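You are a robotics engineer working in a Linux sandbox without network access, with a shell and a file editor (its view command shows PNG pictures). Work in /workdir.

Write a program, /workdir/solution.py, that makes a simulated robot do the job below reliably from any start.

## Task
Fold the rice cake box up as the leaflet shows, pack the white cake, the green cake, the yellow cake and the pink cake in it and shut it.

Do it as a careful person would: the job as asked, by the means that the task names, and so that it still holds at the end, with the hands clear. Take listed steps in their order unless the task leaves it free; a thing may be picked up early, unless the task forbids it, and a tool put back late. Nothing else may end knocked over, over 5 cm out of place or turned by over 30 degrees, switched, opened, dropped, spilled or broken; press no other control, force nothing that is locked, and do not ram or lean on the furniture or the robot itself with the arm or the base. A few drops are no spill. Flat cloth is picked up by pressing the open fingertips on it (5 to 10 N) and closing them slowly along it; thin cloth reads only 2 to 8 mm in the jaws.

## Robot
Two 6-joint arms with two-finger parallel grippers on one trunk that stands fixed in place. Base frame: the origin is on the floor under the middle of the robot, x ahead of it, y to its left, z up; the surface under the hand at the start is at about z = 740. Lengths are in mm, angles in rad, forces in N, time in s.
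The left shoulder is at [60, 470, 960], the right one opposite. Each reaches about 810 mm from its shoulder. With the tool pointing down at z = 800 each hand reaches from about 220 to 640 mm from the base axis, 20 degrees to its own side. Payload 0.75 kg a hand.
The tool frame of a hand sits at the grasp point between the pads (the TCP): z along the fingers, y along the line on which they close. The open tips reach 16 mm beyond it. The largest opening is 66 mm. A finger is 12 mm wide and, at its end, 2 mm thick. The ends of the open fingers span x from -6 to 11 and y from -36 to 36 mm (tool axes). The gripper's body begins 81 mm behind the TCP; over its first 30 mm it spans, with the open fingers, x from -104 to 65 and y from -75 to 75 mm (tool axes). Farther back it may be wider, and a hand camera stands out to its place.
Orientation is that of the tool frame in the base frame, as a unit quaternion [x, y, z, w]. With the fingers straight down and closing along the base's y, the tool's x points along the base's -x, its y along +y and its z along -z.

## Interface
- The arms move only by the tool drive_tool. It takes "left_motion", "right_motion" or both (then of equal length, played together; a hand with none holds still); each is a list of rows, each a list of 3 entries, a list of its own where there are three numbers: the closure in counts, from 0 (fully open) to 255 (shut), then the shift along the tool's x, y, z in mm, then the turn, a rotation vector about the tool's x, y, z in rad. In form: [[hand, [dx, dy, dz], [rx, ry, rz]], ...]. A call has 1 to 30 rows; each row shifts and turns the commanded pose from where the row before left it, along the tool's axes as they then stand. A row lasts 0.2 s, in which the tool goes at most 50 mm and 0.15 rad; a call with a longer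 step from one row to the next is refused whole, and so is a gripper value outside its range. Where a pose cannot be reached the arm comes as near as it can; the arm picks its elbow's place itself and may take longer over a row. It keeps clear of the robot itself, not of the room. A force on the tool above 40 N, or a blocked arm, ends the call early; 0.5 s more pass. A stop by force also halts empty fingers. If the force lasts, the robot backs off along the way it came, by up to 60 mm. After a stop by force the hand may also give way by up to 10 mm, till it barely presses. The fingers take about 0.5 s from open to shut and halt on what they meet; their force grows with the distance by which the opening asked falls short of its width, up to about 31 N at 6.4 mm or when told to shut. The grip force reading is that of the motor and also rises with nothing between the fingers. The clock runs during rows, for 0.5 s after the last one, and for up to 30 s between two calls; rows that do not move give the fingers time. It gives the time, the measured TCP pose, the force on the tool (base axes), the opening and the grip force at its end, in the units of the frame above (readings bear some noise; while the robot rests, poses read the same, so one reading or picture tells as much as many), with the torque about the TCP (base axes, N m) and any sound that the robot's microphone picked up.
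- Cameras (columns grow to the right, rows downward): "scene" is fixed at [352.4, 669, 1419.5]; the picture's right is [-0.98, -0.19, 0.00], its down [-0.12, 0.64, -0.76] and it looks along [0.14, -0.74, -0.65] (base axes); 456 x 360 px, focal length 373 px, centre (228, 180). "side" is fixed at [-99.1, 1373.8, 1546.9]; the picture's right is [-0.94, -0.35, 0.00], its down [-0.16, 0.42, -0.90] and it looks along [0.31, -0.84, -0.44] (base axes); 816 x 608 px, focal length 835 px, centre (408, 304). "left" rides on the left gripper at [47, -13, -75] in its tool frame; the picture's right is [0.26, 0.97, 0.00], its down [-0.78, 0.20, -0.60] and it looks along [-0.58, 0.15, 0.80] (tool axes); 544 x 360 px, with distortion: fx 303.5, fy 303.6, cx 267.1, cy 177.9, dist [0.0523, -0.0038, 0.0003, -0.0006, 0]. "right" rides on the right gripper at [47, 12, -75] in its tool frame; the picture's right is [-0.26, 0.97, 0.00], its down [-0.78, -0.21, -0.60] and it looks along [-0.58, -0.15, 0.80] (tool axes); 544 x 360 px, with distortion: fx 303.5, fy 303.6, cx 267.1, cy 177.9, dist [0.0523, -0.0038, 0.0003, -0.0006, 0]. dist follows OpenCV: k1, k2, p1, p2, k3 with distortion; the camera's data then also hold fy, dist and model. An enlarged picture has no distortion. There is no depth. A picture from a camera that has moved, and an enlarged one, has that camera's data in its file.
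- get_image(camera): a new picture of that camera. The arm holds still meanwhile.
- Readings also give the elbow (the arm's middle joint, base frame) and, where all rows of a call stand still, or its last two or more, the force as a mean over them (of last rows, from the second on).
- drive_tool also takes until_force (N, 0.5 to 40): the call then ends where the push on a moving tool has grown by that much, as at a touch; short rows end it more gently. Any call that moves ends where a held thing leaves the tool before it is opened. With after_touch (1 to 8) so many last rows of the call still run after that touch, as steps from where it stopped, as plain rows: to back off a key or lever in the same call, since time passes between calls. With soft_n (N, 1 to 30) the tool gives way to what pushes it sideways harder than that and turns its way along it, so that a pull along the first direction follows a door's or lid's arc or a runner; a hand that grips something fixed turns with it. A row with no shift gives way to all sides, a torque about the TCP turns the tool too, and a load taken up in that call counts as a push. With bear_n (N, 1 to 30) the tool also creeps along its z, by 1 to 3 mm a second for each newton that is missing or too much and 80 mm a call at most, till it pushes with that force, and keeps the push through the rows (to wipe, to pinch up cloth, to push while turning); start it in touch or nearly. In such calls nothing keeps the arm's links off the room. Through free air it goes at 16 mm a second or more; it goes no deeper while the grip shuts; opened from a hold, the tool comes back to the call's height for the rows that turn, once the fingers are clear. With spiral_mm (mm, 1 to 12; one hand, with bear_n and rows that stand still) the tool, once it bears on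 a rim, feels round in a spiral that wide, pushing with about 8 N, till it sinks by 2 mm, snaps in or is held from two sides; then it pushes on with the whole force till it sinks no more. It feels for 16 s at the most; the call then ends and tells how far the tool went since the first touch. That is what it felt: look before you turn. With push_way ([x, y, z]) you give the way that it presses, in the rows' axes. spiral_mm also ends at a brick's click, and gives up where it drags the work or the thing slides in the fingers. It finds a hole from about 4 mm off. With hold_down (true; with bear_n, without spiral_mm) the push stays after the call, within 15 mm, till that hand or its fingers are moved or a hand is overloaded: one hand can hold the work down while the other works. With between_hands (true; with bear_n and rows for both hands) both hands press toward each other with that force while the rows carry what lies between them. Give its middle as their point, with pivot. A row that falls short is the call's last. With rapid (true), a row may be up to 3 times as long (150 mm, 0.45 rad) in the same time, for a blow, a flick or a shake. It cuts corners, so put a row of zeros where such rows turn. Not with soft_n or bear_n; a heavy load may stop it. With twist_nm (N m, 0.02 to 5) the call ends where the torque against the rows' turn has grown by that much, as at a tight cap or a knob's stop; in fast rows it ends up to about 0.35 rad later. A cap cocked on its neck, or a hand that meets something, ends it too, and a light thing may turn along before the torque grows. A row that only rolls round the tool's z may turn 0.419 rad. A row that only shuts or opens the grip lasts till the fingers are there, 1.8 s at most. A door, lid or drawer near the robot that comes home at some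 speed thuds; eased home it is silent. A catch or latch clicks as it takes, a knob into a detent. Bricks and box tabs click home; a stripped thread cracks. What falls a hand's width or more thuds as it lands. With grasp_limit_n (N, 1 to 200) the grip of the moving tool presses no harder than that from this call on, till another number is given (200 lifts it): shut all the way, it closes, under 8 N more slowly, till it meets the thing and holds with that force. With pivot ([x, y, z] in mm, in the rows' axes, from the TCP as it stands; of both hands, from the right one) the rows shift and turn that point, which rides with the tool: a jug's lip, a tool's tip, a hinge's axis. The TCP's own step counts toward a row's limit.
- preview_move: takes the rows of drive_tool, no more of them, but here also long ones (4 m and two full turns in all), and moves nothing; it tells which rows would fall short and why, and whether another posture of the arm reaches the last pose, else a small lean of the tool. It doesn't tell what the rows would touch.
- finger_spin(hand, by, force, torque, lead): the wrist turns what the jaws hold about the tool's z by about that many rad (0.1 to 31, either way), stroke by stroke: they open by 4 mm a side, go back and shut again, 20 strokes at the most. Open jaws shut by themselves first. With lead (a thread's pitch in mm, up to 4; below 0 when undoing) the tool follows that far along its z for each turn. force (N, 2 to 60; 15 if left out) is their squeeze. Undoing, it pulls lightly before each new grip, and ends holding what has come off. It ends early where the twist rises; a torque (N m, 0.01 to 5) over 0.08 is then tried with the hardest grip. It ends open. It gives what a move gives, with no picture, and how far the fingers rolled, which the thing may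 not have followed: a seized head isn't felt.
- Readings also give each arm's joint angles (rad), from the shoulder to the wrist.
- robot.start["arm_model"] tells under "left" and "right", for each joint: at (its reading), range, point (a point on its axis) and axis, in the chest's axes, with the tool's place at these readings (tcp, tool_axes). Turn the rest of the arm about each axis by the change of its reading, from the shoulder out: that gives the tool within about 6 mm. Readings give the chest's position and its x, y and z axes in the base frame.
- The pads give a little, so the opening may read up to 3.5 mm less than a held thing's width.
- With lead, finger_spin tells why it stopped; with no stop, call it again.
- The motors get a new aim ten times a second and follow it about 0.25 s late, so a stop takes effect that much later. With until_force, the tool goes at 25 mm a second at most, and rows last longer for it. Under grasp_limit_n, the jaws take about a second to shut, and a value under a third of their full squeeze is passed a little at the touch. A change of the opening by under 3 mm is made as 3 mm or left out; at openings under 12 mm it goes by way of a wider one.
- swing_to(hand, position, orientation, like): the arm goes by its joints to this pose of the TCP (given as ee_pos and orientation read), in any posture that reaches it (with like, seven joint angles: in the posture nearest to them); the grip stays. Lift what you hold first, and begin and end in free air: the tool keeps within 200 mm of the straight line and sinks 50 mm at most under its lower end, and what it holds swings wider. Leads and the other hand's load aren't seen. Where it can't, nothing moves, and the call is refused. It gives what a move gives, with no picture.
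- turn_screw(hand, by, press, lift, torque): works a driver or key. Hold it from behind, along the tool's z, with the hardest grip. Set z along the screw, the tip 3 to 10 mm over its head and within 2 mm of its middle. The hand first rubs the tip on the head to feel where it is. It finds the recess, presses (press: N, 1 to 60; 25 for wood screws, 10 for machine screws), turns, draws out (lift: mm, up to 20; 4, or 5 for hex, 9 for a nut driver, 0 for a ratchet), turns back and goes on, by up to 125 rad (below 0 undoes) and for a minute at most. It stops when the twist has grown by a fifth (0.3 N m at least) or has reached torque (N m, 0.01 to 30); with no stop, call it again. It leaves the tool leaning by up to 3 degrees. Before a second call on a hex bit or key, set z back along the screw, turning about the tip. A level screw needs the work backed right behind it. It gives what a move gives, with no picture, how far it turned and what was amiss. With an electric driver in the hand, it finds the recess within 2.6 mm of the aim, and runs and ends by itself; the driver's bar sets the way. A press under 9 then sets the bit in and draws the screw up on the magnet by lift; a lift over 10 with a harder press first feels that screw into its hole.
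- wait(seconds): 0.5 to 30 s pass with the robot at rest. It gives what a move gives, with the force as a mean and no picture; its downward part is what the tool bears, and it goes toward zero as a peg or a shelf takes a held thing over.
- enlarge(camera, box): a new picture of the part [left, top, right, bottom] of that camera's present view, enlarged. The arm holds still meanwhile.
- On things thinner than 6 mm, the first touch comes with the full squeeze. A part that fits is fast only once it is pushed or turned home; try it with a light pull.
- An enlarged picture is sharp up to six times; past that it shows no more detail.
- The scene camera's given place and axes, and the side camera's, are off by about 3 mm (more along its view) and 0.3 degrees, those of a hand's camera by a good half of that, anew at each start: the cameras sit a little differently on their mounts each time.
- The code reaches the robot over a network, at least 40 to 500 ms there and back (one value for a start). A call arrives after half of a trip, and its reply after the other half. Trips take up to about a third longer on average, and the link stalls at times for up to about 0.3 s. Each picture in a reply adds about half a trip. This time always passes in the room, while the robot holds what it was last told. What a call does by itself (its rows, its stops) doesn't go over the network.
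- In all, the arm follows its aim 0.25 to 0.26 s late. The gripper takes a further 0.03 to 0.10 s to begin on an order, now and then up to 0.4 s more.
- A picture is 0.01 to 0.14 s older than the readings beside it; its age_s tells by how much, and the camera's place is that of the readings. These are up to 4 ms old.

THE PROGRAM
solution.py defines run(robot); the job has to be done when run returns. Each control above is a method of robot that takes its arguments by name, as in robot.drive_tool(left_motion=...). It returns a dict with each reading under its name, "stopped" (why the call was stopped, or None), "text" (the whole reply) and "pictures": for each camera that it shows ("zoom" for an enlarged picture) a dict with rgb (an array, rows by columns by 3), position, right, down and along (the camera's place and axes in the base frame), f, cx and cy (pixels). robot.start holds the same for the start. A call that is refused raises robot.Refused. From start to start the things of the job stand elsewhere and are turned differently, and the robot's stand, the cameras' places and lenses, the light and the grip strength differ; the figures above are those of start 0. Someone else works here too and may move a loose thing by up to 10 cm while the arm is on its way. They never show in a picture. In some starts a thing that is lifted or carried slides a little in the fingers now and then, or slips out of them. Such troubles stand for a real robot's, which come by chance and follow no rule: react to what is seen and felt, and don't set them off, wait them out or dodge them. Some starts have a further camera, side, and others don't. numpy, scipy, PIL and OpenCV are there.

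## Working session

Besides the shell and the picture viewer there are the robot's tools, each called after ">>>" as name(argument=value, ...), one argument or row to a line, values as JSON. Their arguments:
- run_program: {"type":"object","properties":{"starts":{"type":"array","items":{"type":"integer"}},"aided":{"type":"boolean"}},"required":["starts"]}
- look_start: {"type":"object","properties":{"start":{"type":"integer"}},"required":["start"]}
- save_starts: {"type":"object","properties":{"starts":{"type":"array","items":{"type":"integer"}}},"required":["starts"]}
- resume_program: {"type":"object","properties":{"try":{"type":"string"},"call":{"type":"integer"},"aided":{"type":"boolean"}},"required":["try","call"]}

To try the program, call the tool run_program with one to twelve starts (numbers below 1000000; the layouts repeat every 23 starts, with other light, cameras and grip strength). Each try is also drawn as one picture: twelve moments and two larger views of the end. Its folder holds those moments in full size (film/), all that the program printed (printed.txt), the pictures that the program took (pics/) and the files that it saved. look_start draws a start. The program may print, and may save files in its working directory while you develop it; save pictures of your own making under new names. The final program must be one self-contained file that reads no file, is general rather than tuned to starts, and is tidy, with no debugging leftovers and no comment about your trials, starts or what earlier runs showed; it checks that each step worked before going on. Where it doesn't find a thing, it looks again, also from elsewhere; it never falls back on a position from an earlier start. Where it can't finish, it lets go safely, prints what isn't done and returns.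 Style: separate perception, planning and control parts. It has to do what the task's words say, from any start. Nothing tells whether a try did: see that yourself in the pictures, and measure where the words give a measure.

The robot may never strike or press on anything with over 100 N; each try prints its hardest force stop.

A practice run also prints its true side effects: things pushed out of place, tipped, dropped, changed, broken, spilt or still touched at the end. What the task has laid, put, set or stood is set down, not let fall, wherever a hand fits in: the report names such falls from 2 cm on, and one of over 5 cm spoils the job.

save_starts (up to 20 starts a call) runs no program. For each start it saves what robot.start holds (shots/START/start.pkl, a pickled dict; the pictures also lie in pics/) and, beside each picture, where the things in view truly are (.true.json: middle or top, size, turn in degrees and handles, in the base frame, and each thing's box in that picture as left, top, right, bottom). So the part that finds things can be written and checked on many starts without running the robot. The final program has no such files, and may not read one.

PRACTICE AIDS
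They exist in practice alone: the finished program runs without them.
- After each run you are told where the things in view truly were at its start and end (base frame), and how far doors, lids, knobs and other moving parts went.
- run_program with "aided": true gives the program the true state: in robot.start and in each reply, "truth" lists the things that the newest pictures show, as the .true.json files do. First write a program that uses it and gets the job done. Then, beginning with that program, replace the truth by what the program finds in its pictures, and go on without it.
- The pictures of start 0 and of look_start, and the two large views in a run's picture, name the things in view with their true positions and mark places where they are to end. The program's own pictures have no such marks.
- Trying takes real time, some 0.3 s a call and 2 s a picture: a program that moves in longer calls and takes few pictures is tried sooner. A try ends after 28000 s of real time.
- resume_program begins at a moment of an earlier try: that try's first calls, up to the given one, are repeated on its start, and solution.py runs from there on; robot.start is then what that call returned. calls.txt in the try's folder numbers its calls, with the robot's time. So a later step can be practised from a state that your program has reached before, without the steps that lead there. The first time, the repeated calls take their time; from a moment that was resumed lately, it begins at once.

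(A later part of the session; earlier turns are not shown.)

```bash
cd /workdir; cat src/p1_model.py; cat src/p5_job.py
```

```text
"""Folds the rice cake box, packs the four cakes into it and shuts the lid.

Lengths are in mm, forces in N and angles in degrees, except joint angles, which are in rad.
The box frame has u towards the lid, v to the left of that and z up from the table.

Parts: models of the box and the arms, perception, planning, control, and the job itself.
"""
import itertools
import re
from collections import namedtuple
from functools import partial

import cv2
import numpy as np
from scipy import ndimage
from scipy.spatial import cKDTree
from scipy.spatial.transform import Rotation

TABLE = 740.0
HANDS = ("left", "right")
CAKES = ("white", "green", "yellow", "pink")
CAKE_SIZE = (49.0, 49.0, 30.0)
BOARD_THICKNESS = 12.0


class Failure(Exception):
    """A step that cannot be done."""


# ======================================================================================
# Geometry
# ======================================================================================

U, V, UP = np.eye(3)


def vec(*x):
    return np.array(x, float)


def unit(v):
    return v / (np.linalg.norm(v, axis=-1, keepdims=True) + 1e-12)


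def dot(a, b):
    return np.sum(a * b, axis=-1)


def sind(a):
    return np.sin(np.radians(a))


def cosd(a):
    return np.cos(np.radians(a))


def rotation(rotvec):
    return cv2.Rodrigues(np.asarray(rotvec, float))[0]


def rotvec_of(R):
    return Rotation.from_matrix(R).as_rotvec()


def turn(axis, degrees):
    return rotation(axis * np.radians(degrees))


def axes(z, y):
    """The rotation with this z axis and a y axis as near to y as may be."""
    z = unit(z)
    y = unit(y - z * (y @ z))
    return np.column_stack([np.cross(y, z), y, z])


def frame(R, origin):
    T = np.eye(4)
    T[:3, :3], T[:3, 3] = R, origin
    return T


def inverse(T):
    return frame(T[:3, :3].T, -T[:3, :3].T @ T[:3, 3])


def apply(T, points):
    return np.asarray(points, float) @ T[:3, :3].T + T[:3, 3]


def apply_each(frames, points):
    return np.einsum("nij,nj->ni", frames[:, :3, :3], points) + frames[:, :3, 3]


def about(R, centre):
    return frame(R, centre - R @ centre)


def nudge(x):
    """The motion given by a shift and a rotation vector."""
    return frame(rotation(x[3:]), x[:3])


def twists(R, centre):
    """Twists of unit shifts along, and unit turns about, the axes R through centre."""
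    return np.block([[R.T, np.zeros((3, 3))], [np.cross(centre, R.T), R.T]])


def on_table(x, y, heading):
    """The frame, or an array of frames, of a thing that lies on the table."""
    T = np.zeros(np.shape(x) + (4, 4))
    T[..., 0, 0] = T[..., 1, 1] = cosd(heading)
    T[..., 1, 0], T[..., 0, 1] = sind(heading), -sind(heading)
    T[..., 0, 3], T[..., 1, 3], T[..., 2, 3] = x, y, TABLE
    T[..., 2, 2] = T[..., 3, 3] = 1
    return T


def place_of(T):
    """x, y and heading of a frame."""
    return vec(T[0, 3], T[1, 3], np.degrees(np.arctan2(T[1, 0], T[0, 0])))


# ======================================================================================
# Model of the box: rigid panels on hinges
# ======================================================================================

CARD = 3.0
Panel = namedtuple("Panel", "parent pivot axis outline creases")
Edges = namedtuple("Edges", "panel parent point along outward")
Silhouette = namedtuple("Silhouette", "panel local point along across on_table")


def box_panels():
    panels = {}

    def add(name, parent, pivot, axis, outline, creases):
        panels[name] = Panel(parent, vec(*pivot, CARD / 2), vec(*axis, 0), np.array(outline, float), creases)

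    def both_ways(half):
        return half + [(u, -v) for u, v in reversed(half)]

    add("base", None, (0, 0), (1, 0), both_ways([(-81.8, 86.5), (81.5, 86.5)]), (0, 1, 2, 3))
    add("front", "base", (-81.8, 0), (0, 1), both_ways([(-130.8, 88), (-81.8, 88)]), (1, 3))
    add("top", "front", (-130.8, 0), (0, 1), both_ways([(-137.9, 84.5), (-130.8, 84.5)]), (1, 3))
    add("inner", "top", (-137.9, 0), (0, 1), both_ways(
        [(-184.5, 29.5), (-187.5, 31.5), (-187.5, 64), (-184.5, 66), (-184.5, 81.5), (-137.9, 84.5)]), (5,))
    add("back", "base", (81.5, 0), (0, -1), both_ways([(81.5, 87), (130.7, 87)]), (1, 3))
    add("lid", "back", (130.7, 0), (0, -1), both_ways([(130.7, 82.4), (283.5, 82.4)]), (0, 1, 2, 3))
    add("flap", "lid", (283.5, 0), (0, -1), both_ways([(283.5, 77.2), (324.3, 66)]), (3,))
    side = [(-78.2, 86.5), (-78.2, 135.8), (78.2, 135.8), (78.2, 86.5)]
    front_ear = [(-78.2, 89.7), (-138.2, 89.7), (-138.2, 123.8), (-118, 134), (-78.2, 134)]
    back_ear = [(78.2, 89.7), (134.5, 89.7), (134.5, 124), (114.7, 134), (78.2, 134)]
    wing = [(137.3, 82), (139, 90), (144, 98.5), (153, 106.5), (166, 115), (182, 123.6), (260.5, 123.6), (276.5, 82)]
    for sign, word in ((1, "left"), (-1, "right")):
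        mirror, wall = vec(1, sign), word + " side"
        add(wall, "base", (0, sign * 86.5), (sign, 0), side * mirror, (0, 2, 3))
        add(word + " front ear", wall, (-78.2, 0), (0, 1), front_ear * mirror, (4,))
        add(word + " back ear", wall, (78.2, 0), (0, -1), back_ear * mirror, (4,))
        add(word + " wing", "lid", (0, sign * 82), (sign, 0), wing * mirror, (7,))
    return panels


PANELS = box_panels()
NAMES = list(PANELS)
HINGES = NAMES[1:]


def edge_samples(spacing=5.0):
    """Points along the cut edges (parent -1) and along each panel's own crease."""
    rows = []
    for index, panel in enumerate(PANELS.values()):
        starts, ends = panel.outline, np.roll(panel.outline, -1, axis=0)
        winding = np.sign(np.sum(starts[:, 0] * ends[:, 1] - starts[:, 1] * ends[:, 0]))
        for i, (a, b) in enumerate(zip(starts, ends)):
            length, along = np.linalg.norm(b - a), vec(*unit(b - a), 0)
            off_hinge = np.linalg.norm(np.cross(vec(*(a + b) / 2, CARD / 2) - panel.pivot, panel.axis))
            crease = i in panel.creases
            if length < 6 or (crease and (panel.parent is None or off_hinge > 0.1)):
                continue
            count = max(1, int(length / spacing))
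            for j in range(count):
                point = vec(*a, CARD / 2) + along * (1.5 + (length - 3) * (j + 0.5) / count)
                parent = NAMES.index(panel.parent) if crease else -1
                rows.append((index, parent, point, along, winding * np.cross(along, UP)))
    return Edges(*map(np.array, zip(*rows)))


def hangs_on(name, hinge):
    return name == hinge or (name != "base" and hangs_on(PANELS[name].parent, hinge))


EDGES = edge_samples()
MOVED_BY = np.array([[hangs_on(name, hinge) for hinge in HINGES] for name in NAMES], float)


def panel_frames(base, angles):
    """The frame of every panel, in the order of NAMES."""
    frames = {"base": base}
    for name in HINGES:
        panel = PANELS[name]
        frames[name] = frames[panel.parent] @ about(turn(panel.axis, angles.get(name, 0.0)), panel.pivot)
    return np.array(list(frames.values()))


def edge_points(frames):
    return apply_each(frames[EDGES.panel], EDGES.point)


def in_polygon(polygon, points):
    a, b = polygon, np.roll(polygon, -1, axis=0)
    x, y = points[:, :1], points[:, 1:2]
    rise = np.where(np.abs(b[:, 1] - a[:, 1]) < 1e-9, 1e-9, b[:, 1] - a[:, 1])
    crossings = ((a[:, 1] > y) != (b[:, 1] > y)) & (x < a[:, 0] + (y - a[:, 1]) * (b[:, 0] - a[:, 0]) / rise)
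    return crossings.sum(axis=1) % 2 == 1


def face_points(frames, spacing=10):
    """Points all over the box: along its edges and on a grid across its panels."""
    grid = np.mgrid[-190:330:spacing, -135:136:spacing, 3:4].reshape(3, -1).T
    faces = [apply(T, grid[in_polygon(panel.outline, grid)]) for T, panel in zip(frames, PANELS.values())]
    return np.vstack([edge_points(frames), *faces])


def first_hit(frames, eye, points, own):
    """Where each ray from the eye first meets a panel other than its own; 1 is at the point."""
    nearest = np.full(len(points), np.inf)
    for index, panel in enumerate(PANELS.values()):
        to_panel = inverse(frames[index])
        start = apply(to_panel, eye)
        rays = apply(to_panel, points) - start
        t = (CARD / 2 - start[2]) / np.where(np.abs(rays[:, 2]) < 1e-9, 1e-9, rays[:, 2])
        hit = (t > 0) & (own != index) & in_polygon(panel.outline, start[:2] + t[:, None] * rays[:, :2])
        nearest[hit] = np.minimum(nearest[hit], t[hit])
    return nearest


def silhouette(eye, frames):
    """The edge samples that stand out against the table or against a panel well behind them."""
    R = frames[EDGES.panel, :3, :3]
    point = edge_points(frames)
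    along, outward = (np.einsum("nij,nj->ni", R, d) for d in (EDGES.along, EDGES.outward))
    distance = np.linalg.norm(eye - point, axis=1)
    across = unit(np.cross(along, eye - point))
    across *= np.sign(dot(across, outward))[:, None]
    into_parent = np.einsum("nij,nj->ni", frames[EDGES.parent, :3, :3], EDGES.outward)
    cut = EDGES.parent < 0
    folded_away = (dot(into_parent, across) < -0.15) & (dot(outward, across) > 0.15)
    corner = R[:, :, 2] * np.sign(dot(R[:, :, 2], across))[:, None]
    shift = CARD / 2 * np.where(cut[:, None], corner, across)
    point = point + shift
    inside, beside, beyond = (first_hit(frames, eye, point + across * d, EDGES.panel) for d in (-1, 2.5, 6))
    keep = (cut | folded_away) & ((inside - 1) * distance > -5) & ((beside - 1) * distance > 8)
    local = EDGES.point + np.einsum("nji,nj->ni", R, shift)
    free = np.isinf(beside) & np.isinf(beyond)
    return Silhouette(*(a[keep] for a in (EDGES.panel, local, point, along, across, free)))


# ======================================================================================
# Model of the arms
# ======================================================================================

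JOINTS = [0, 1, 3, 4, 5, 6]
TIP = vec(0, 0, 16)
OPEN = 66.0
STAND_LOW, STAND_HIGH = vec(-400, -600, 793), vec(180, 600, 833)
HAND_BALLS = np.array([
    (0, 38, -8, 12), (0, -38, -8, 12), (3, 44, -50, 22), (3, -44, -50, 22), (3, 57, -97, 21), (3, -57, -97, 21),
    (3, 22, -97, 24), (3, -22, -97, 24), (45, 0, -76, 22), (-78, 0, -122, 30), (-6, 0, -145, 34), (0, 0, -200, 36),
], float)


def wrap(angle):
    return (angle + np.pi) % (2 * np.pi) - np.pi


class Arm:
    """Kinematics of one arm: a waist, two links and a spherical wrist."""

    def __init__(self, model, chest):
        self.limits = np.array(model["range"])[JOINTS]
        self.points = np.array(model["point"])[JOINTS] + chest
        self.axes = unit(np.array(model["axis"])[JOINTS])
        self.tool = frame(Rotation.from_matrix(np.array(model["tool_axes"]).T).as_matrix(), model["tcp"] + chest)
        self.tool, self.points, self.axes = self.chain(-np.array(model["at"])[JOINTS])
        self.shoulder, self.sense = self.points[1], np.sign(self.axes[0, 2])
        upper = self.points[2] - self.shoulder
        self.upper, self.crank = np.linalg.norm(upper), np.arctan2(upper[0], upper[2])
        self.fore = np.linalg.norm(self.points[4] - self.points[2])
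        self.hand = np.linalg.norm(self.tool[:3, 3] - self.points[4])

    def chain(self, q):
        """The tool frame, and a point on and the direction of every joint axis."""
        T, points, directions = np.eye(4), [], []
        for point, axis, angle in zip(self.points, self.axes, q):
            points.append(apply(T, point))
            directions.append(T[:3, :3] @ axis)
            T = T @ about(rotation(axis * angle), point)
        return T @ self.tool, np.array(points), np.array(directions)

    def forward(self, q):
        return self.chain(q)[0]

    def solve(self, tcp, R, bend):
        """Joint angles for any array of poses, with the wrist bent one way (+1) or the other (-1).

        Also gives the reach to spare and the middle of the forearm.
        """
        wrist = tcp - R[..., 2] * self.hand - self.shoulder
        distance = np.linalg.norm(wrist, axis=-1)
        waist = np.arctan2(wrist[..., 1], wrist[..., 0])
        line = np.arccos(wrist[..., 2] / distance)
        excess = self.upper ** 2 - self.fore ** 2
        upper = line - np.arccos(np.clip((distance ** 2 + excess) / (2 * self.upper * distance), -1, 1))
        fore = line + np.arccos(np.clip((distance ** 2 - excess) / (2 * self.fore * distance), -1, 1))
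        y = np.stack([-np.sin(waist), np.cos(waist), np.zeros_like(waist)], axis=-1)
        z = np.stack([np.cos(waist) * np.sin(fore), np.sin(waist) * np.sin(fore), np.cos(fore)], axis=-1)
        M = np.stack([np.cross(y, z), y, z], axis=-2) @ R
        roll = np.arctan2(bend * M[..., 1, 2], bend * M[..., 0, 2])
        pitch = bend * np.arccos(np.clip(M[..., 2, 2], -1, 1))
        twist = np.arctan2(bend * M[..., 2, 1], -bend * M[..., 2, 0])
        lift = upper - self.crank
        q = np.stack([self.sense * waist, lift, fore - lift, self.sense * roll, pitch, self.sense * twist], axis=-1)
        return q, self.upper + self.fore - distance, self.shoulder + wrist - z * self.fore / 3


# ======================================================================================
# The job
# ======================================================================================

class Workplace:
    """Both hands and all cameras at the table: looking, getting to the work, and making room for it."""

    LOOKOUTS = {"left": vec(290, 430, TABLE + 330), "right": vec(290, -260, TABLE + 330)}

    def __init__(self, robot):
        self.link = Link(robot)
        chest = np.array(robot.start["chest position"])
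        self.tracker = Tracker({name: Arm(robot.start["arm_model"][name], chest) for name in HANDS})
        self.eyes, self.room = Eyes(self.link, self.tracker), Room()
        self.planner = Planner(self.tracker, self.room)
        self.hands = {name: Hand(name, self.link, self.tracker) for name in HANDS}
        self.agenda = []

    @property
    def angles(self):
        return self.tracker.angles

    @property
    def locked(self):
        """Whether the inner wall stands upright inside the front wall."""
        angles = self.angles
        return angles["front"] > 80 and angles["front"] + angles["top"] + angles["inner"] > 255

    def travel(self, hand, aim, T=np.eye(4), posture=Posture(1, 1), laden=False):
        """Takes the hand through free air to an aim in the frame T."""
        hand.frame, hand.flip = T, posture.flip
        goal = hand.readings(aim, posture.bend)
        if goal[4] * hand.servo.q[4] < 0:
            self.pass_to(hand, self.aloft(hand, hand.servo.q), aim.gap, laden)
            hand.swing(self.aloft(hand, goal))
        self.pass_to(hand, goal, aim.gap, laden)

    def aloft(self, hand, q):
        """The same posture with the shoulder raised till the hand is well above the box."""
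        q = q.copy()
        while self.tracker.tool(hand.name, q)[2, 3] < TABLE + 225:
            q[1] -= 0.03
        return q

    def pass_to(self, hand, q, gap, laden):
        tools = self.planner.passage(hand.name, hand.servo.q, q, laden)
        hand.go(*[hand.in_work(tool, gap) for tool in tools], step=45, spin=0.14, ramp=10, learn=0.6, laden=laden)
< truncated lines 373-539 >
...nnot be found")
        self.park(*HANDS)
        for name, hand in self.hands.items():
            for aim in [None] + self.planner.tour(name, eyes.mounts[name], hand.servo.q, 4):
                if aim:
                    self.travel(hand, aim)
                views = eyes.pictures([name, "scene"])
                pictures.append(views[0])
                if not eyes.track(views):
                    self.see()
            self.park(name)
        pictures += self.survey_cakes(pictures)
        self.room.carve(eyes.views(pictures), self.tracker.frames, list(self.cakes.values()))

    def survey_cakes(self, pictures):
        """Notes where the cakes are; gives the further pictures that this took."""
        def on_board(x, y):
            return TABLE + BOARD_THICKNESS

        finds = [self.eyes.find_cake(name, pictures, vec(430, 0), 450, on_board) for name in ("yellow", "green")]
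        centre = np.mean([cake[:2] for cake in finds if cake] or [(430, -200)], axis=0)
        closer = [self.view_from_above(centre, turned) for turned in (-35, 35)]
        finds = {name: self.eyes.find_cake(name, closer, centre, 200, on_board) for name in CAKES}
        self.cakes = {name: cake for name, cake in finds.items() if cake}
        return closer

    def view_from_above(self, place, turned=0.0):
        """A picture of this place by the right hand's camera."""
        hand, target = self.hands["right"], vec(*place[:2], TABLE)
        away = (target - hand.arm.shoulder) * vec(1, 1, 0)
        back = max(170, np.linalg.norm(away) - 430)
        self.view(hand, target - back * turn(UP, turned * 170 / back) @ unit(away) + 300 * UP, target)
        return self.eyes.picture("right")

    def inside(self, x, y, spare=0.0):
        u, v, _ = apply(inverse(self.tracker.box), (x, y, TABLE))
        return abs(u - 1.6) < 77 - spare and abs(v) < 85 - spare

    def floor_at(self, x, y):
        return TABLE + (CARD if self.inside(x, y) else BOARD_THICKNESS if self.room.raised(x, y) else 0)

    def find_cake(self, name):
        """Looks for the cake where it was last seen, then farther and from elsewhere."""
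        last = vec(*self.cakes[name][:2]) if name in self.cakes else vec(430, -150)
        cake = self.eyes.find_cake(name, [self.view_from_above(last)], last, 140, self.floor_at)
        for place in (last, self.tracker.box[:2, 3], vec(400, -250)):
            if cake is None:
                pictures = [self.view_from_above(place, 30), *map(self.eyes.picture, ("left", *self.eyes.fixed))]
                cake = self.eyes.find_cake(name, pictures, place, 330, self.floor_at)
        if cake is None:
            raise Failure(f"the {name} cake cannot be found")
        self.cakes[name] = cake

    # ---- folding -----------------------------------------------------------------------

    def raise_panel(self, name, wanted, enough, fold):
        """Folds a side, a wing or the flap beyond upright till it rests at the wanted angle."""
        def guesses(*rests):
            ears = {ear: (min(self.angles[ear], -12), 14) for ear in HINGES if PANELS[ear].parent == name}
            return [{name: (rest, 7), **(ears if rest > 60 else {})} for rest in rests]

        def attempt(count):
            plan = self.approach(partial(Straddle.ways, name))
            way, (hand,) = plan.way, plan.way.keys
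            stroke = Stroke(self.hands[hand], way)
            stroke.seat()
            rest = max(way.angle, spring_back(stroke.pry() if way.flat else stroke.fold(fold)))
            stroke.leave()
            self.tracker.loosen(5, 2)
            self.see(guesses(rest, *([(rest + way.angle) / 2] if rest > way.angle + 25 else []), way.angle))

        self.persist(attempt, lambda: self.angles[name] >= enough, 8, lambda: guesses(self.angles[name], 25, 50, 75))
        self.persist(attempt, lambda: not enough <= self.angles[name] < wanted, 2, lambda: guesses(self.angles[name]))
        if self.angles[name] < enough:
            raise Failure(f"the {name} does not stay up")

    def fold_ear(self, name):
        def attempt(count):
            way = self.approach(partial(EarRoll.ways, name)).way
            hand = self.hands[next(iter(way.keys))]
            hand.pinch([way.aim(way.angle, 36.0, 28), way.aim(way.angle, 36.0)])
            fold = min(160 + 3 * count, 166)
            hand.go(*map(way.aim, np.linspace(way.angle, fold, 22)[1:]), spin=0.149, hold=1)
            hand.go(*map(way.aim, np.linspace(fold, 92, 9)[1:]), spin=0.149)
            hand.release(30.0, 48)
            self.tracker.loosen(6, 4)
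            self.see([{name: (angle, 8)} for angle in (80, 55, way.angle)])

        def guesses():
            return [{name: (angle, 10)} for angle in (self.angles[name], 25, 55, 80)]

        if not self.persist(attempt, lambda: self.angles[name] >= 77, 4, guesses) and self.angles[name] < 70:
            raise Failure(f"the {name} does not stay in")

    def lock_front(self):
        """Rolls the front wall up and over the ears, and clicks the inner wall's tabs into their slots."""
        left, right = self.hands.values()

        def stages(*rests):
            return [dict(zip(("front", "top", "inner"), ((a, spread) for a in angles))) for *angles, spread in rests]

        flat, curled, loose, home = (3, 0, 0, 5), (50, 45, 2, 8), (54, 55, 33, 9), (90, 82, 98, 3)

        def attempt(count):
            plan = self.approach(FrontRoll.ways, ["left"])
            way, wall = plan.way, self.angles["left side"]
            left.pinch(way.way_in)
            left.go(way.hold(0))
            self.tracker.assume_angle("left side", 90, 2)
            self.travel(right, way.over, left.frame, plan.postures["right"])
            self.look(cameras=("right", "scene"))
            right.frame = self.tracker.box
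            if self.angles["top"] + self.angles["inner"] < 50:
                self.curl_front(way)
            clicks = self.link.clicks
            self.tuck_front(way)
            left.release()
            self.tracker.assume_angle("left side", max(wall, 84), 4)
            self.see(stages(home) if self.link.clicks >= clicks + 2 else stages(home, loose, curled, flat))

        if not self.persist(attempt, lambda: self.locked, 4, lambda: stages(loose, curled, flat, home)):
            raise Failure("the inner wall does not click in")

    def curl_front(self, way):
        left, right = self.hands.values()
        left.go(way.hold(8), spin=0.05, hold=1)
        right.go(way.lifter((-196, 22)), learn=0.8)
        right.go(way.lifter((-190, 9)), learn=0.5)
        drive({left: [way.hold(tilt) for tilt in (8, 3, 0)],
               right: [way.lifter((-178, 9)), way.raising(21), way.raising(25)]}, step=6)
        right.go(*map(way.raising, range(31, 62, 6)), *way.curling(), step=9)
        right.go(*way.leaving(), step=20)

    def tuck_front(self, way):
        right, entering = self.hands["right"], way.entering()
        right.go(*entering[:2], learn=0.8)
        right.go(*entering[2:], step=10)
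        right.go(*[way.tucking(*stage) for stage in ((195, 17, 3), (210, 12, 6), (220, 8, 6))], step=5, hold=1)
        right.go(*[way.tucking(*stage) for stage in ((230, 4, 5), (240, 0, 5), (248, 0, 4))], step=4, hold=1)
        right.ask(0.0)
        right.go(way.clamp(0, 2), hold=1, grasp_limit_n=FULL_SQUEEZE)
        right.go(way.clamp(8), spin=0.05, hold=1)
        right.go(way.clamp(-2, 3), spin=0.05, hold=1)
        right.release(40.0, 70)

    def crease_back(self):
        def guesses():
            return [{"back": (back, 7), "lid": (2, 3)} for back in (30, 10, 48)]

        def attempt(count):
            way = self.approach(TipBack.ways).way
            hand = self.hands[next(iter(way.keys))]
            hand.pinch(way.way_in)
            hand.go(*[way.aim(angle, 4) for angle in np.linspace(0, 97, 15)[1:]], hold=2)
            hand.go(*[way.aim(angle, angle / 25) for angle in np.linspace(97, 0, 13)[1:]], spin=0.149, hold=1)
            hand.release()
            self.tracker.loosen(8, 3)
            self.see(guesses())

        if not self.persist(attempt, lambda: self.angles["back"] >= 20, 3, guesses):
            raise Failure("the back wall does not take a crease")

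    # ---- packing -----------------------------------------------------------------------

    def packed(self, name):
        return name in self.cakes and self.inside(*self.cakes[name][:2], spare=22)

    def pack(self, name):
        def attempt(count):
            self.make_room(partial(Place.ways, [name]))
            self.park("left")
            self.find_cake(name)
            if not self.packed(name):
                pick = self.pick_up(name)
                if pick:
                    self.set_down(name, pick)

        if not self.persist(attempt, lambda: self.packed(name), 6):
            raise Failure(f"the {name} cake does not get into the box")
        self.room.measure([cake for other, cake in self.cakes.items() if not self.packed(other)])

    def pick_up(self, name):
        """Takes the cake with a lean that also suits its slot; gives the plan, or None if it has not got it."""
        hand, cake = self.hands["right"], self.cakes[name]
        self.room.measure([other for key, other in self.cakes.items() if key != name and not self.packed(key)])
        options = []
        for pitch in Place.PITCHES:
            plan = self.planner.choose([Pick(yaw, pitch) for yaw in (0, 90, 180, 270)], cake.frame)
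            margin = min(plan.margin, self.planner.choose([Place([name], pitch)], self.tracker.box).margin)
            options.append((min(margin, Planner.COMFORT) - abs(pitch - 22) / 5, margin, pitch, plan))
        _, margin, _, plan = max(options)
        if margin < -5:
            raise Failure(f"the {name} cake is out of reach")
        over, grip, lifted = plan.way.keys["right"]
        self.travel(hand, over, cake.frame)
        seen = self.eyes.find_cake(name, [self.eyes.picture("right")], cake, 40, self.floor_at)
        if seen is None or np.hypot(seen.x - cake.x, seen.y - cake.y) > 20:
            return None
        self.cakes[name] = seen._replace(yaw=cake.yaw + (seen.yaw - cake.yaw + 45) % 90 - 45)
        hand.frame = self.cakes[name].frame
        hand.go(backed(grip, 32), learn=0.8)
        hand.go(grip, step=12, learn=0.6)
        hand.grip(0.0, 8, grasp_limit_n=3)
        if not CAKE_SIZE[0] - 6 < hand.gap < CAKE_SIZE[0] + 6:
            hand.release(OPEN, 70)
            return None
        hand.go(lifted._replace(gap=0.0), step=20, laden=True)
        return plan

    def set_down(self, name, pick):
        """Sets the held cake into its slot, or back where it was if the slot is no longer within reach."""
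        hand, way, home = self.hands["right"], Place([name], pick.way.pitch), self.cakes[name].frame
        for _ in range(3):
            self.travel(hand, way.aim(name, 66), self.tracker.box, laden=True)
            if not self.look() or self.planner.choose([way], self.tracker.box).margin < -5:
                break
            hand.frame = self.tracker.box
            if np.linalg.norm(hand.aim.tip - way.aim(name, 66).tip) < 12:
                hand.go(way.aim(name, 52), way.aim(name, 12), step=15, learn=0.6, laden=True)
                self.lower(way.aim(name, 1))
                self.look()
                slot = apply(self.tracker.box, (*SLOTS[name], 0))
                self.cakes[name] = self.eyes.find_cake(name, self.eyes.pictures(HANDS), slot, 40, self.floor_at) \
                    or self.cakes[name]
                return
        self.travel(hand, pick.way.keys["right"][2]._replace(gap=0.0), home, laden=True)
        self.lower(pick.way.grip._replace(gap=0.0))
        self.see()

    def lower(self, aim):
        hand = self.hands["right"]
        hand.go(aim, step=5, laden=True)
        hand.grip(hand.gap + 7)
        hand.go(shifted(hand.aim, 18 * UP), shifted(hand.aim, 85 * UP), step=15, learn=0.6)

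    # ---- shutting ----------------------------------------------------------------------

    def shut(self):
        left, right = self.hands.values()

        def guesses():
            stages = (88, 93, 88, 3), (75, 70, 75, 7), (62, 45, 72, 8), (55, 20, 72, 8), (35, 5, 72, 8)
            return [dict(zip(("back", "lid", "flap"), ((a, spread) for a in angles))) for *angles, spread in stages]

        def attempt(count):
            way = self.approach(Closing.ways).way
            drive({left: [way.behind], right: [way.tucker((-98, 38))]}, learn=0.8)
            right.go(way.tucker((-87, 36)), step=10, learn=0.5)
            left.go(*way.raising(), way.on_lid(70, 22, 44), step=16)
            left.go(*[way.on_lid(*stage) for stage in ((82, 26, 44), (90, 32, 45), (91, 45, 48))], step=8)
            left.go(way.on_lid(91, 55, 52), way.on_lid(91, 62, 53), step=6, hold=1)
            self.tracker.assume_angle("back", 90, 2)
            self.tracker.assume_angle("lid", 60, 5)
            if self.look(cameras=(*HANDS, "scene")):
                left.frame = right.frame = self.tracker.box
            self.tuck_flap(way, self.angles["back"] + self.angles["lid"] - 90, self.angles["flap"])
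            self.park(*HANDS)
            self.see(guesses(), (*HANDS, "scene"))

        if not self.persist(attempt, lambda: self.angles["back"] > 82 and self.angles["back"] + self.angles["lid"] > 175,
                            3, guesses):
            raise Failure("the lid does not stay shut")

    def tuck_flap(self, way, lid, flap):
        left, right = self.hands.values()

        def on_flap(*stage):
            return way.tucker(way.flap_point(*stage))

        touch = way.flap_point(lid, flap, 25)
        right.go(*map(way.tucker, ((-98, 50), touch + (-30, 0), touch + (-8, 6))), step=15, learn=0.6)
        right.go(*[on_flap(lid + 4 * k, flap + (110 - flap) * k, 25) for k in (0, 0.5, 1)], step=6, hold=1)
        drive({left: [way.on_lid(90, 70, 52), way.on_lid(90, 78, 50)],
               right: [on_flap(72, 108, 24), on_flap(79, 103, 17)]}, step=5, hold=1)
        drive({left: [way.on_lid(90, 82, 50, 1), way.on_lid(90, 84, 50, 1)],
               right: [way.tucker((-85, 66)), way.tucker((-100, 75))]}, step=5, hold=1)
        right.go(way.tucker((-80, 100)), way.tucker((-50, 85)), step=15, learn=0.6)
        right.go(way.tucker((-50, 55), 2), step=6, hold=1)
        left.go(*way.away(), step=15)
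        right.go(way.tucker((-55, 80)), way.tucker((-120, 150)), step=15)


def run(robot):
    job = Job(robot)
    steps = job.steps()
    for number, (_, step, _) in enumerate(steps):
        job.agenda = [task for _, _, task in steps[number:] if task]
        try:
            step()
        except (Failure, Stopped, robot.Refused) as trouble:
            job.free_hands()
            print(f"Given up: {trouble}. Not done: {', '.join(what for what, _, _ in steps[number:])}.")
            return
    print("The box is folded, packed and shut.")
```

```bash
cd /workdir; sed -n 48,222p src/p5_job.py
```

```text
        tools = self.planner.passage(hand.name, hand.servo.q, q, laden)
        hand.go(*[hand.in_work(tool, gap) for tool in tools], step=45, spin=0.14, ramp=10, learn=0.6, laden=laden)

    def view(self, hand, eye, target):
        """Points the hand's camera from eye at target, unless it does so already."""
        aim, tool = viewpoint(self.eyes.mounts[hand.name], eye, target), hand.tool
        if np.linalg.norm(tool[:3, 3] - tool_of(aim)[:3, 3]) > 35 or np.linalg.norm(rotvec_of(aim.R.T @ tool[:3, :3])) > 0.25:
            self.travel(hand, aim)

    def park(self, *names):
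        """Takes these hands out of the way, to where they watch the box."""
        for name in names:
            self.view(self.hands[name], self.LOOKOUTS[name], edge_points(self.tracker.frames).mean(axis=0))

    def look(self, guesses=({},), cameras=HANDS):
        """Finds the box without moving the hands; tells whether that worked."""
        self.tracker.loosen(4, 1.5)
        pictures = self.eyes.pictures(cameras)
        if self.eyes.track(pictures, guesses):
            return True
        pictures += self.eyes.pictures([name for name in (*HANDS, *self.eyes.fixed) if name not in cameras], 450)
        place = place_of(self.tracker.box)
        return self.eyes.search(pictures, place, 140, place[2] + np.arange(-60, 61, 4), guesses)

    def see(self, guesses=({},), cameras=HANDS):
        """Finds the box, from elsewhere if need be."""
        if self.look(guesses, cameras):
            return
        for shift in (vec(0, 0, 0), vec(110, 0, 30)):
            for name, hand in self.hands.items():
                self.view(hand, self.LOOKOUTS[name] + shift, apply(self.tracker.box, 50 * U))
            if self.look(guesses):
                return
        raise Failure("the box cannot be found")

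    def reach_for(self, plan, names):
        """Brings these hands to the start of the plan and looks; tells whether the box is as planned."""
        self.park(*[name for name in HANDS if name not in names])
        for name in names:
            self.travel(self.hands[name], plan.way.keys[name][0], self.tracker.box, plan.postures[name])
        self.see(cameras=HANDS if len(names) == 1 else (*HANDS, "scene"))
        for name in names:
            hand, start = self.hands[name], plan.way.keys[name][0]
            hand.frame = self.tracker.box
            if np.linalg.norm(hand.aim.tip - start.tip) > 18 or np.linalg.norm(rotvec_of(start.R.T @ hand.aim.R)) > 0.15:
                return False
        return True

    def approach(self, task, names=None):
        """Gets to the start of a task; gives the plan, fitted to the panels as they were last seen."""
        for _ in range(4):
            plan = self.make_room(task)
            if self.reach_for(plan, names or list(plan.way.keys)):
                return plan._replace(way=task(self.angles)[plan.index])
        raise Failure("the box does not stay in its place")

    def make_room(self, task):
        """Moves the box if the task cannot be done where it is; gives the plan for the task."""
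        for _ in range(4):
            ways = task(self.angles)
            plan = self.planner.choose(ways, self.tracker.box)
            if plan.margin >= Planner.ENOUGH:
                return plan
            route = self.planner.route([ways] + [later(TYPICAL) for later in self.agenda])
            if len(route) < 2:
                break
            while len(route) > 1:
                route = self.slide(route)
        plan = self.planner.choose(task(self.angles), self.tracker.box)
        if plan.margin < 0:
            raise Failure("there is no place within reach to work on the box")
        return plan

    def slides(self, route):
        moves = inverse(self.tracker.box) @ on_table(*route[1:].T)
        return [Slide(name, self.locked, moves) for name in HANDS]

    def slide(self, route):
        """Moves the box along as much of the route as one grip allows; gives the rest of the route."""
        for count in range(len(route), 1, -1):
            plan = self.planner.choose(self.slides(route[:count]), self.tracker.box)
            if plan.margin > (6 if count > 2 else -5):
                break
        else:
            raise Failure("the box is out of reach")
        name, = plan.way.keys
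        if not self.reach_for(plan, [name]):
            return []
        hand, way = self.hands[name], self.slides(route[:count])[plan.index]
        path = [aim._replace(gap=0.0 if self.locked else OPEN) for aim in way.keys[name][2:-1]]
        if self.locked:
            hand.pinch(way.way_in)
            press = 0.0
        else:
            hand.go(way.way_in[1], learn=0.8)
            press = 9.0
            hand.go(path[0], path[0]._replace(load=pressing(press)), step=4, ramp=4)
        hold = inverse(hand.tool) @ self.tracker.box
        drag = 0.3 * press * unit(np.diff([aim.tip for aim in path], axis=0))
        hand.go(*[aim._replace(load=pressing(press) + np.r_[f, 0, 0, 0]) for aim, f in zip(path[1:], drag)],
                step=15, spin=0.08, hold=1)
        self.tracker.assume_place(place_of(hand.tool @ hold), 6, 4)
        hand.servo = hand.servo._replace(load=np.zeros(6))
        hand.go(hand.in_work(hand.tool, hand.servo.gap))
        hand.release(distance=80 - hand.aim.tip[2])
        self.see()
        astray = np.abs(place_of(inverse(on_table(*route[count - 1])) @ self.tracker.box)) > (20, 20, 10)
        return [] if astray.any() else route[count - 1:]

    def free_hands(self):
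        """After a stop: opens the hands and draws them back."""
        for hand in self.hands.values():
            if hand.tool[2, 3] < TABLE + 220:
                try:
                    hand.release(min(OPEN, hand.gap + 14), 20)
                    hand.go(shifted(backed(hand.aim, 25), 35 * UP))
                except Stopped:
                    continue


class Job(Workplace):
    """The steps of the job. Each does its work again until the cameras show it done."""

    def __init__(self, robot):
        super().__init__(robot)
        self.cakes = {}

    def steps(self):
        """What is to be done, each with its method and the task that needs room."""
        def panel(name, **rests):
            return f"raising the {name}", partial(self.raise_panel, name, **rests), partial(Straddle.ways, name)

        ears = [f"{side} {end} ear" for end in ("front", "back") for side in HANDS]
        return [
            ("finding the blank", self.survey, None),
            *[panel(f"{side} side", wanted=81, enough=72, fold=160) for side in HANDS],
            *[(f"folding in the {name}", partial(self.fold_ear, name), partial(EarRoll.ways, name)) for name in ears],
            ("locking the front wall", self.lock_front, FrontRoll.ways),
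            *[panel(f"{side} wing", wanted=86, enough=82, fold=169) for side in HANDS],
            panel("flap", wanted=60, enough=52, fold=135),
            ("creasing the back wall", self.crease_back, TipBack.ways),
            *[(f"packing the {name} cake", partial(self.pack, name), partial(Place.ways, [name])) for name in CAKES],
            ("shutting the lid", self.shut, Closing.ways),
        ]

    def persist(self, attempt, done, tries, guesses=lambda: ({},)):
        """Makes attempts until done() holds; tells whether it does in the end."""
        for count in range(tries):
            if done():
                return True
            try:
                attempt(count)
            except Stopped:
                self.free_hands()
                self.tracker.loosen(10, 5)
                self.see(guesses())
        return done()

    # ---- finding things ----------------------------------------------------------------

    def survey(self):
        """Finds the blank, the arms' errors, the cakes and the obstacles."""
        eyes, everywhere = self.eyes, (vec(400, 100), 270, np.arange(-180, 180, 5))
        pictures = list(eyes.fixed.values())
        if not eyes.search(pictures, *everywhere):
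            for name, hand in self.hands.items():
                self.view(hand, self.LOOKOUTS[name], vec(400, 100, TABLE))
            if not eyes.search([eyes.picture(name) for name in (*HANDS, *eyes.fixed)], *everywhere):
                raise Failure("the blank cannot be found")
        self.park(*HANDS)
        for name, hand in self.hands.items():
            for aim in [None] + self.planner.tour(name, eyes.mounts[name], hand.servo.q, 4):
                if aim:
                    self.travel(hand, aim)
                views = eyes.pictures([name, "scene"])
```

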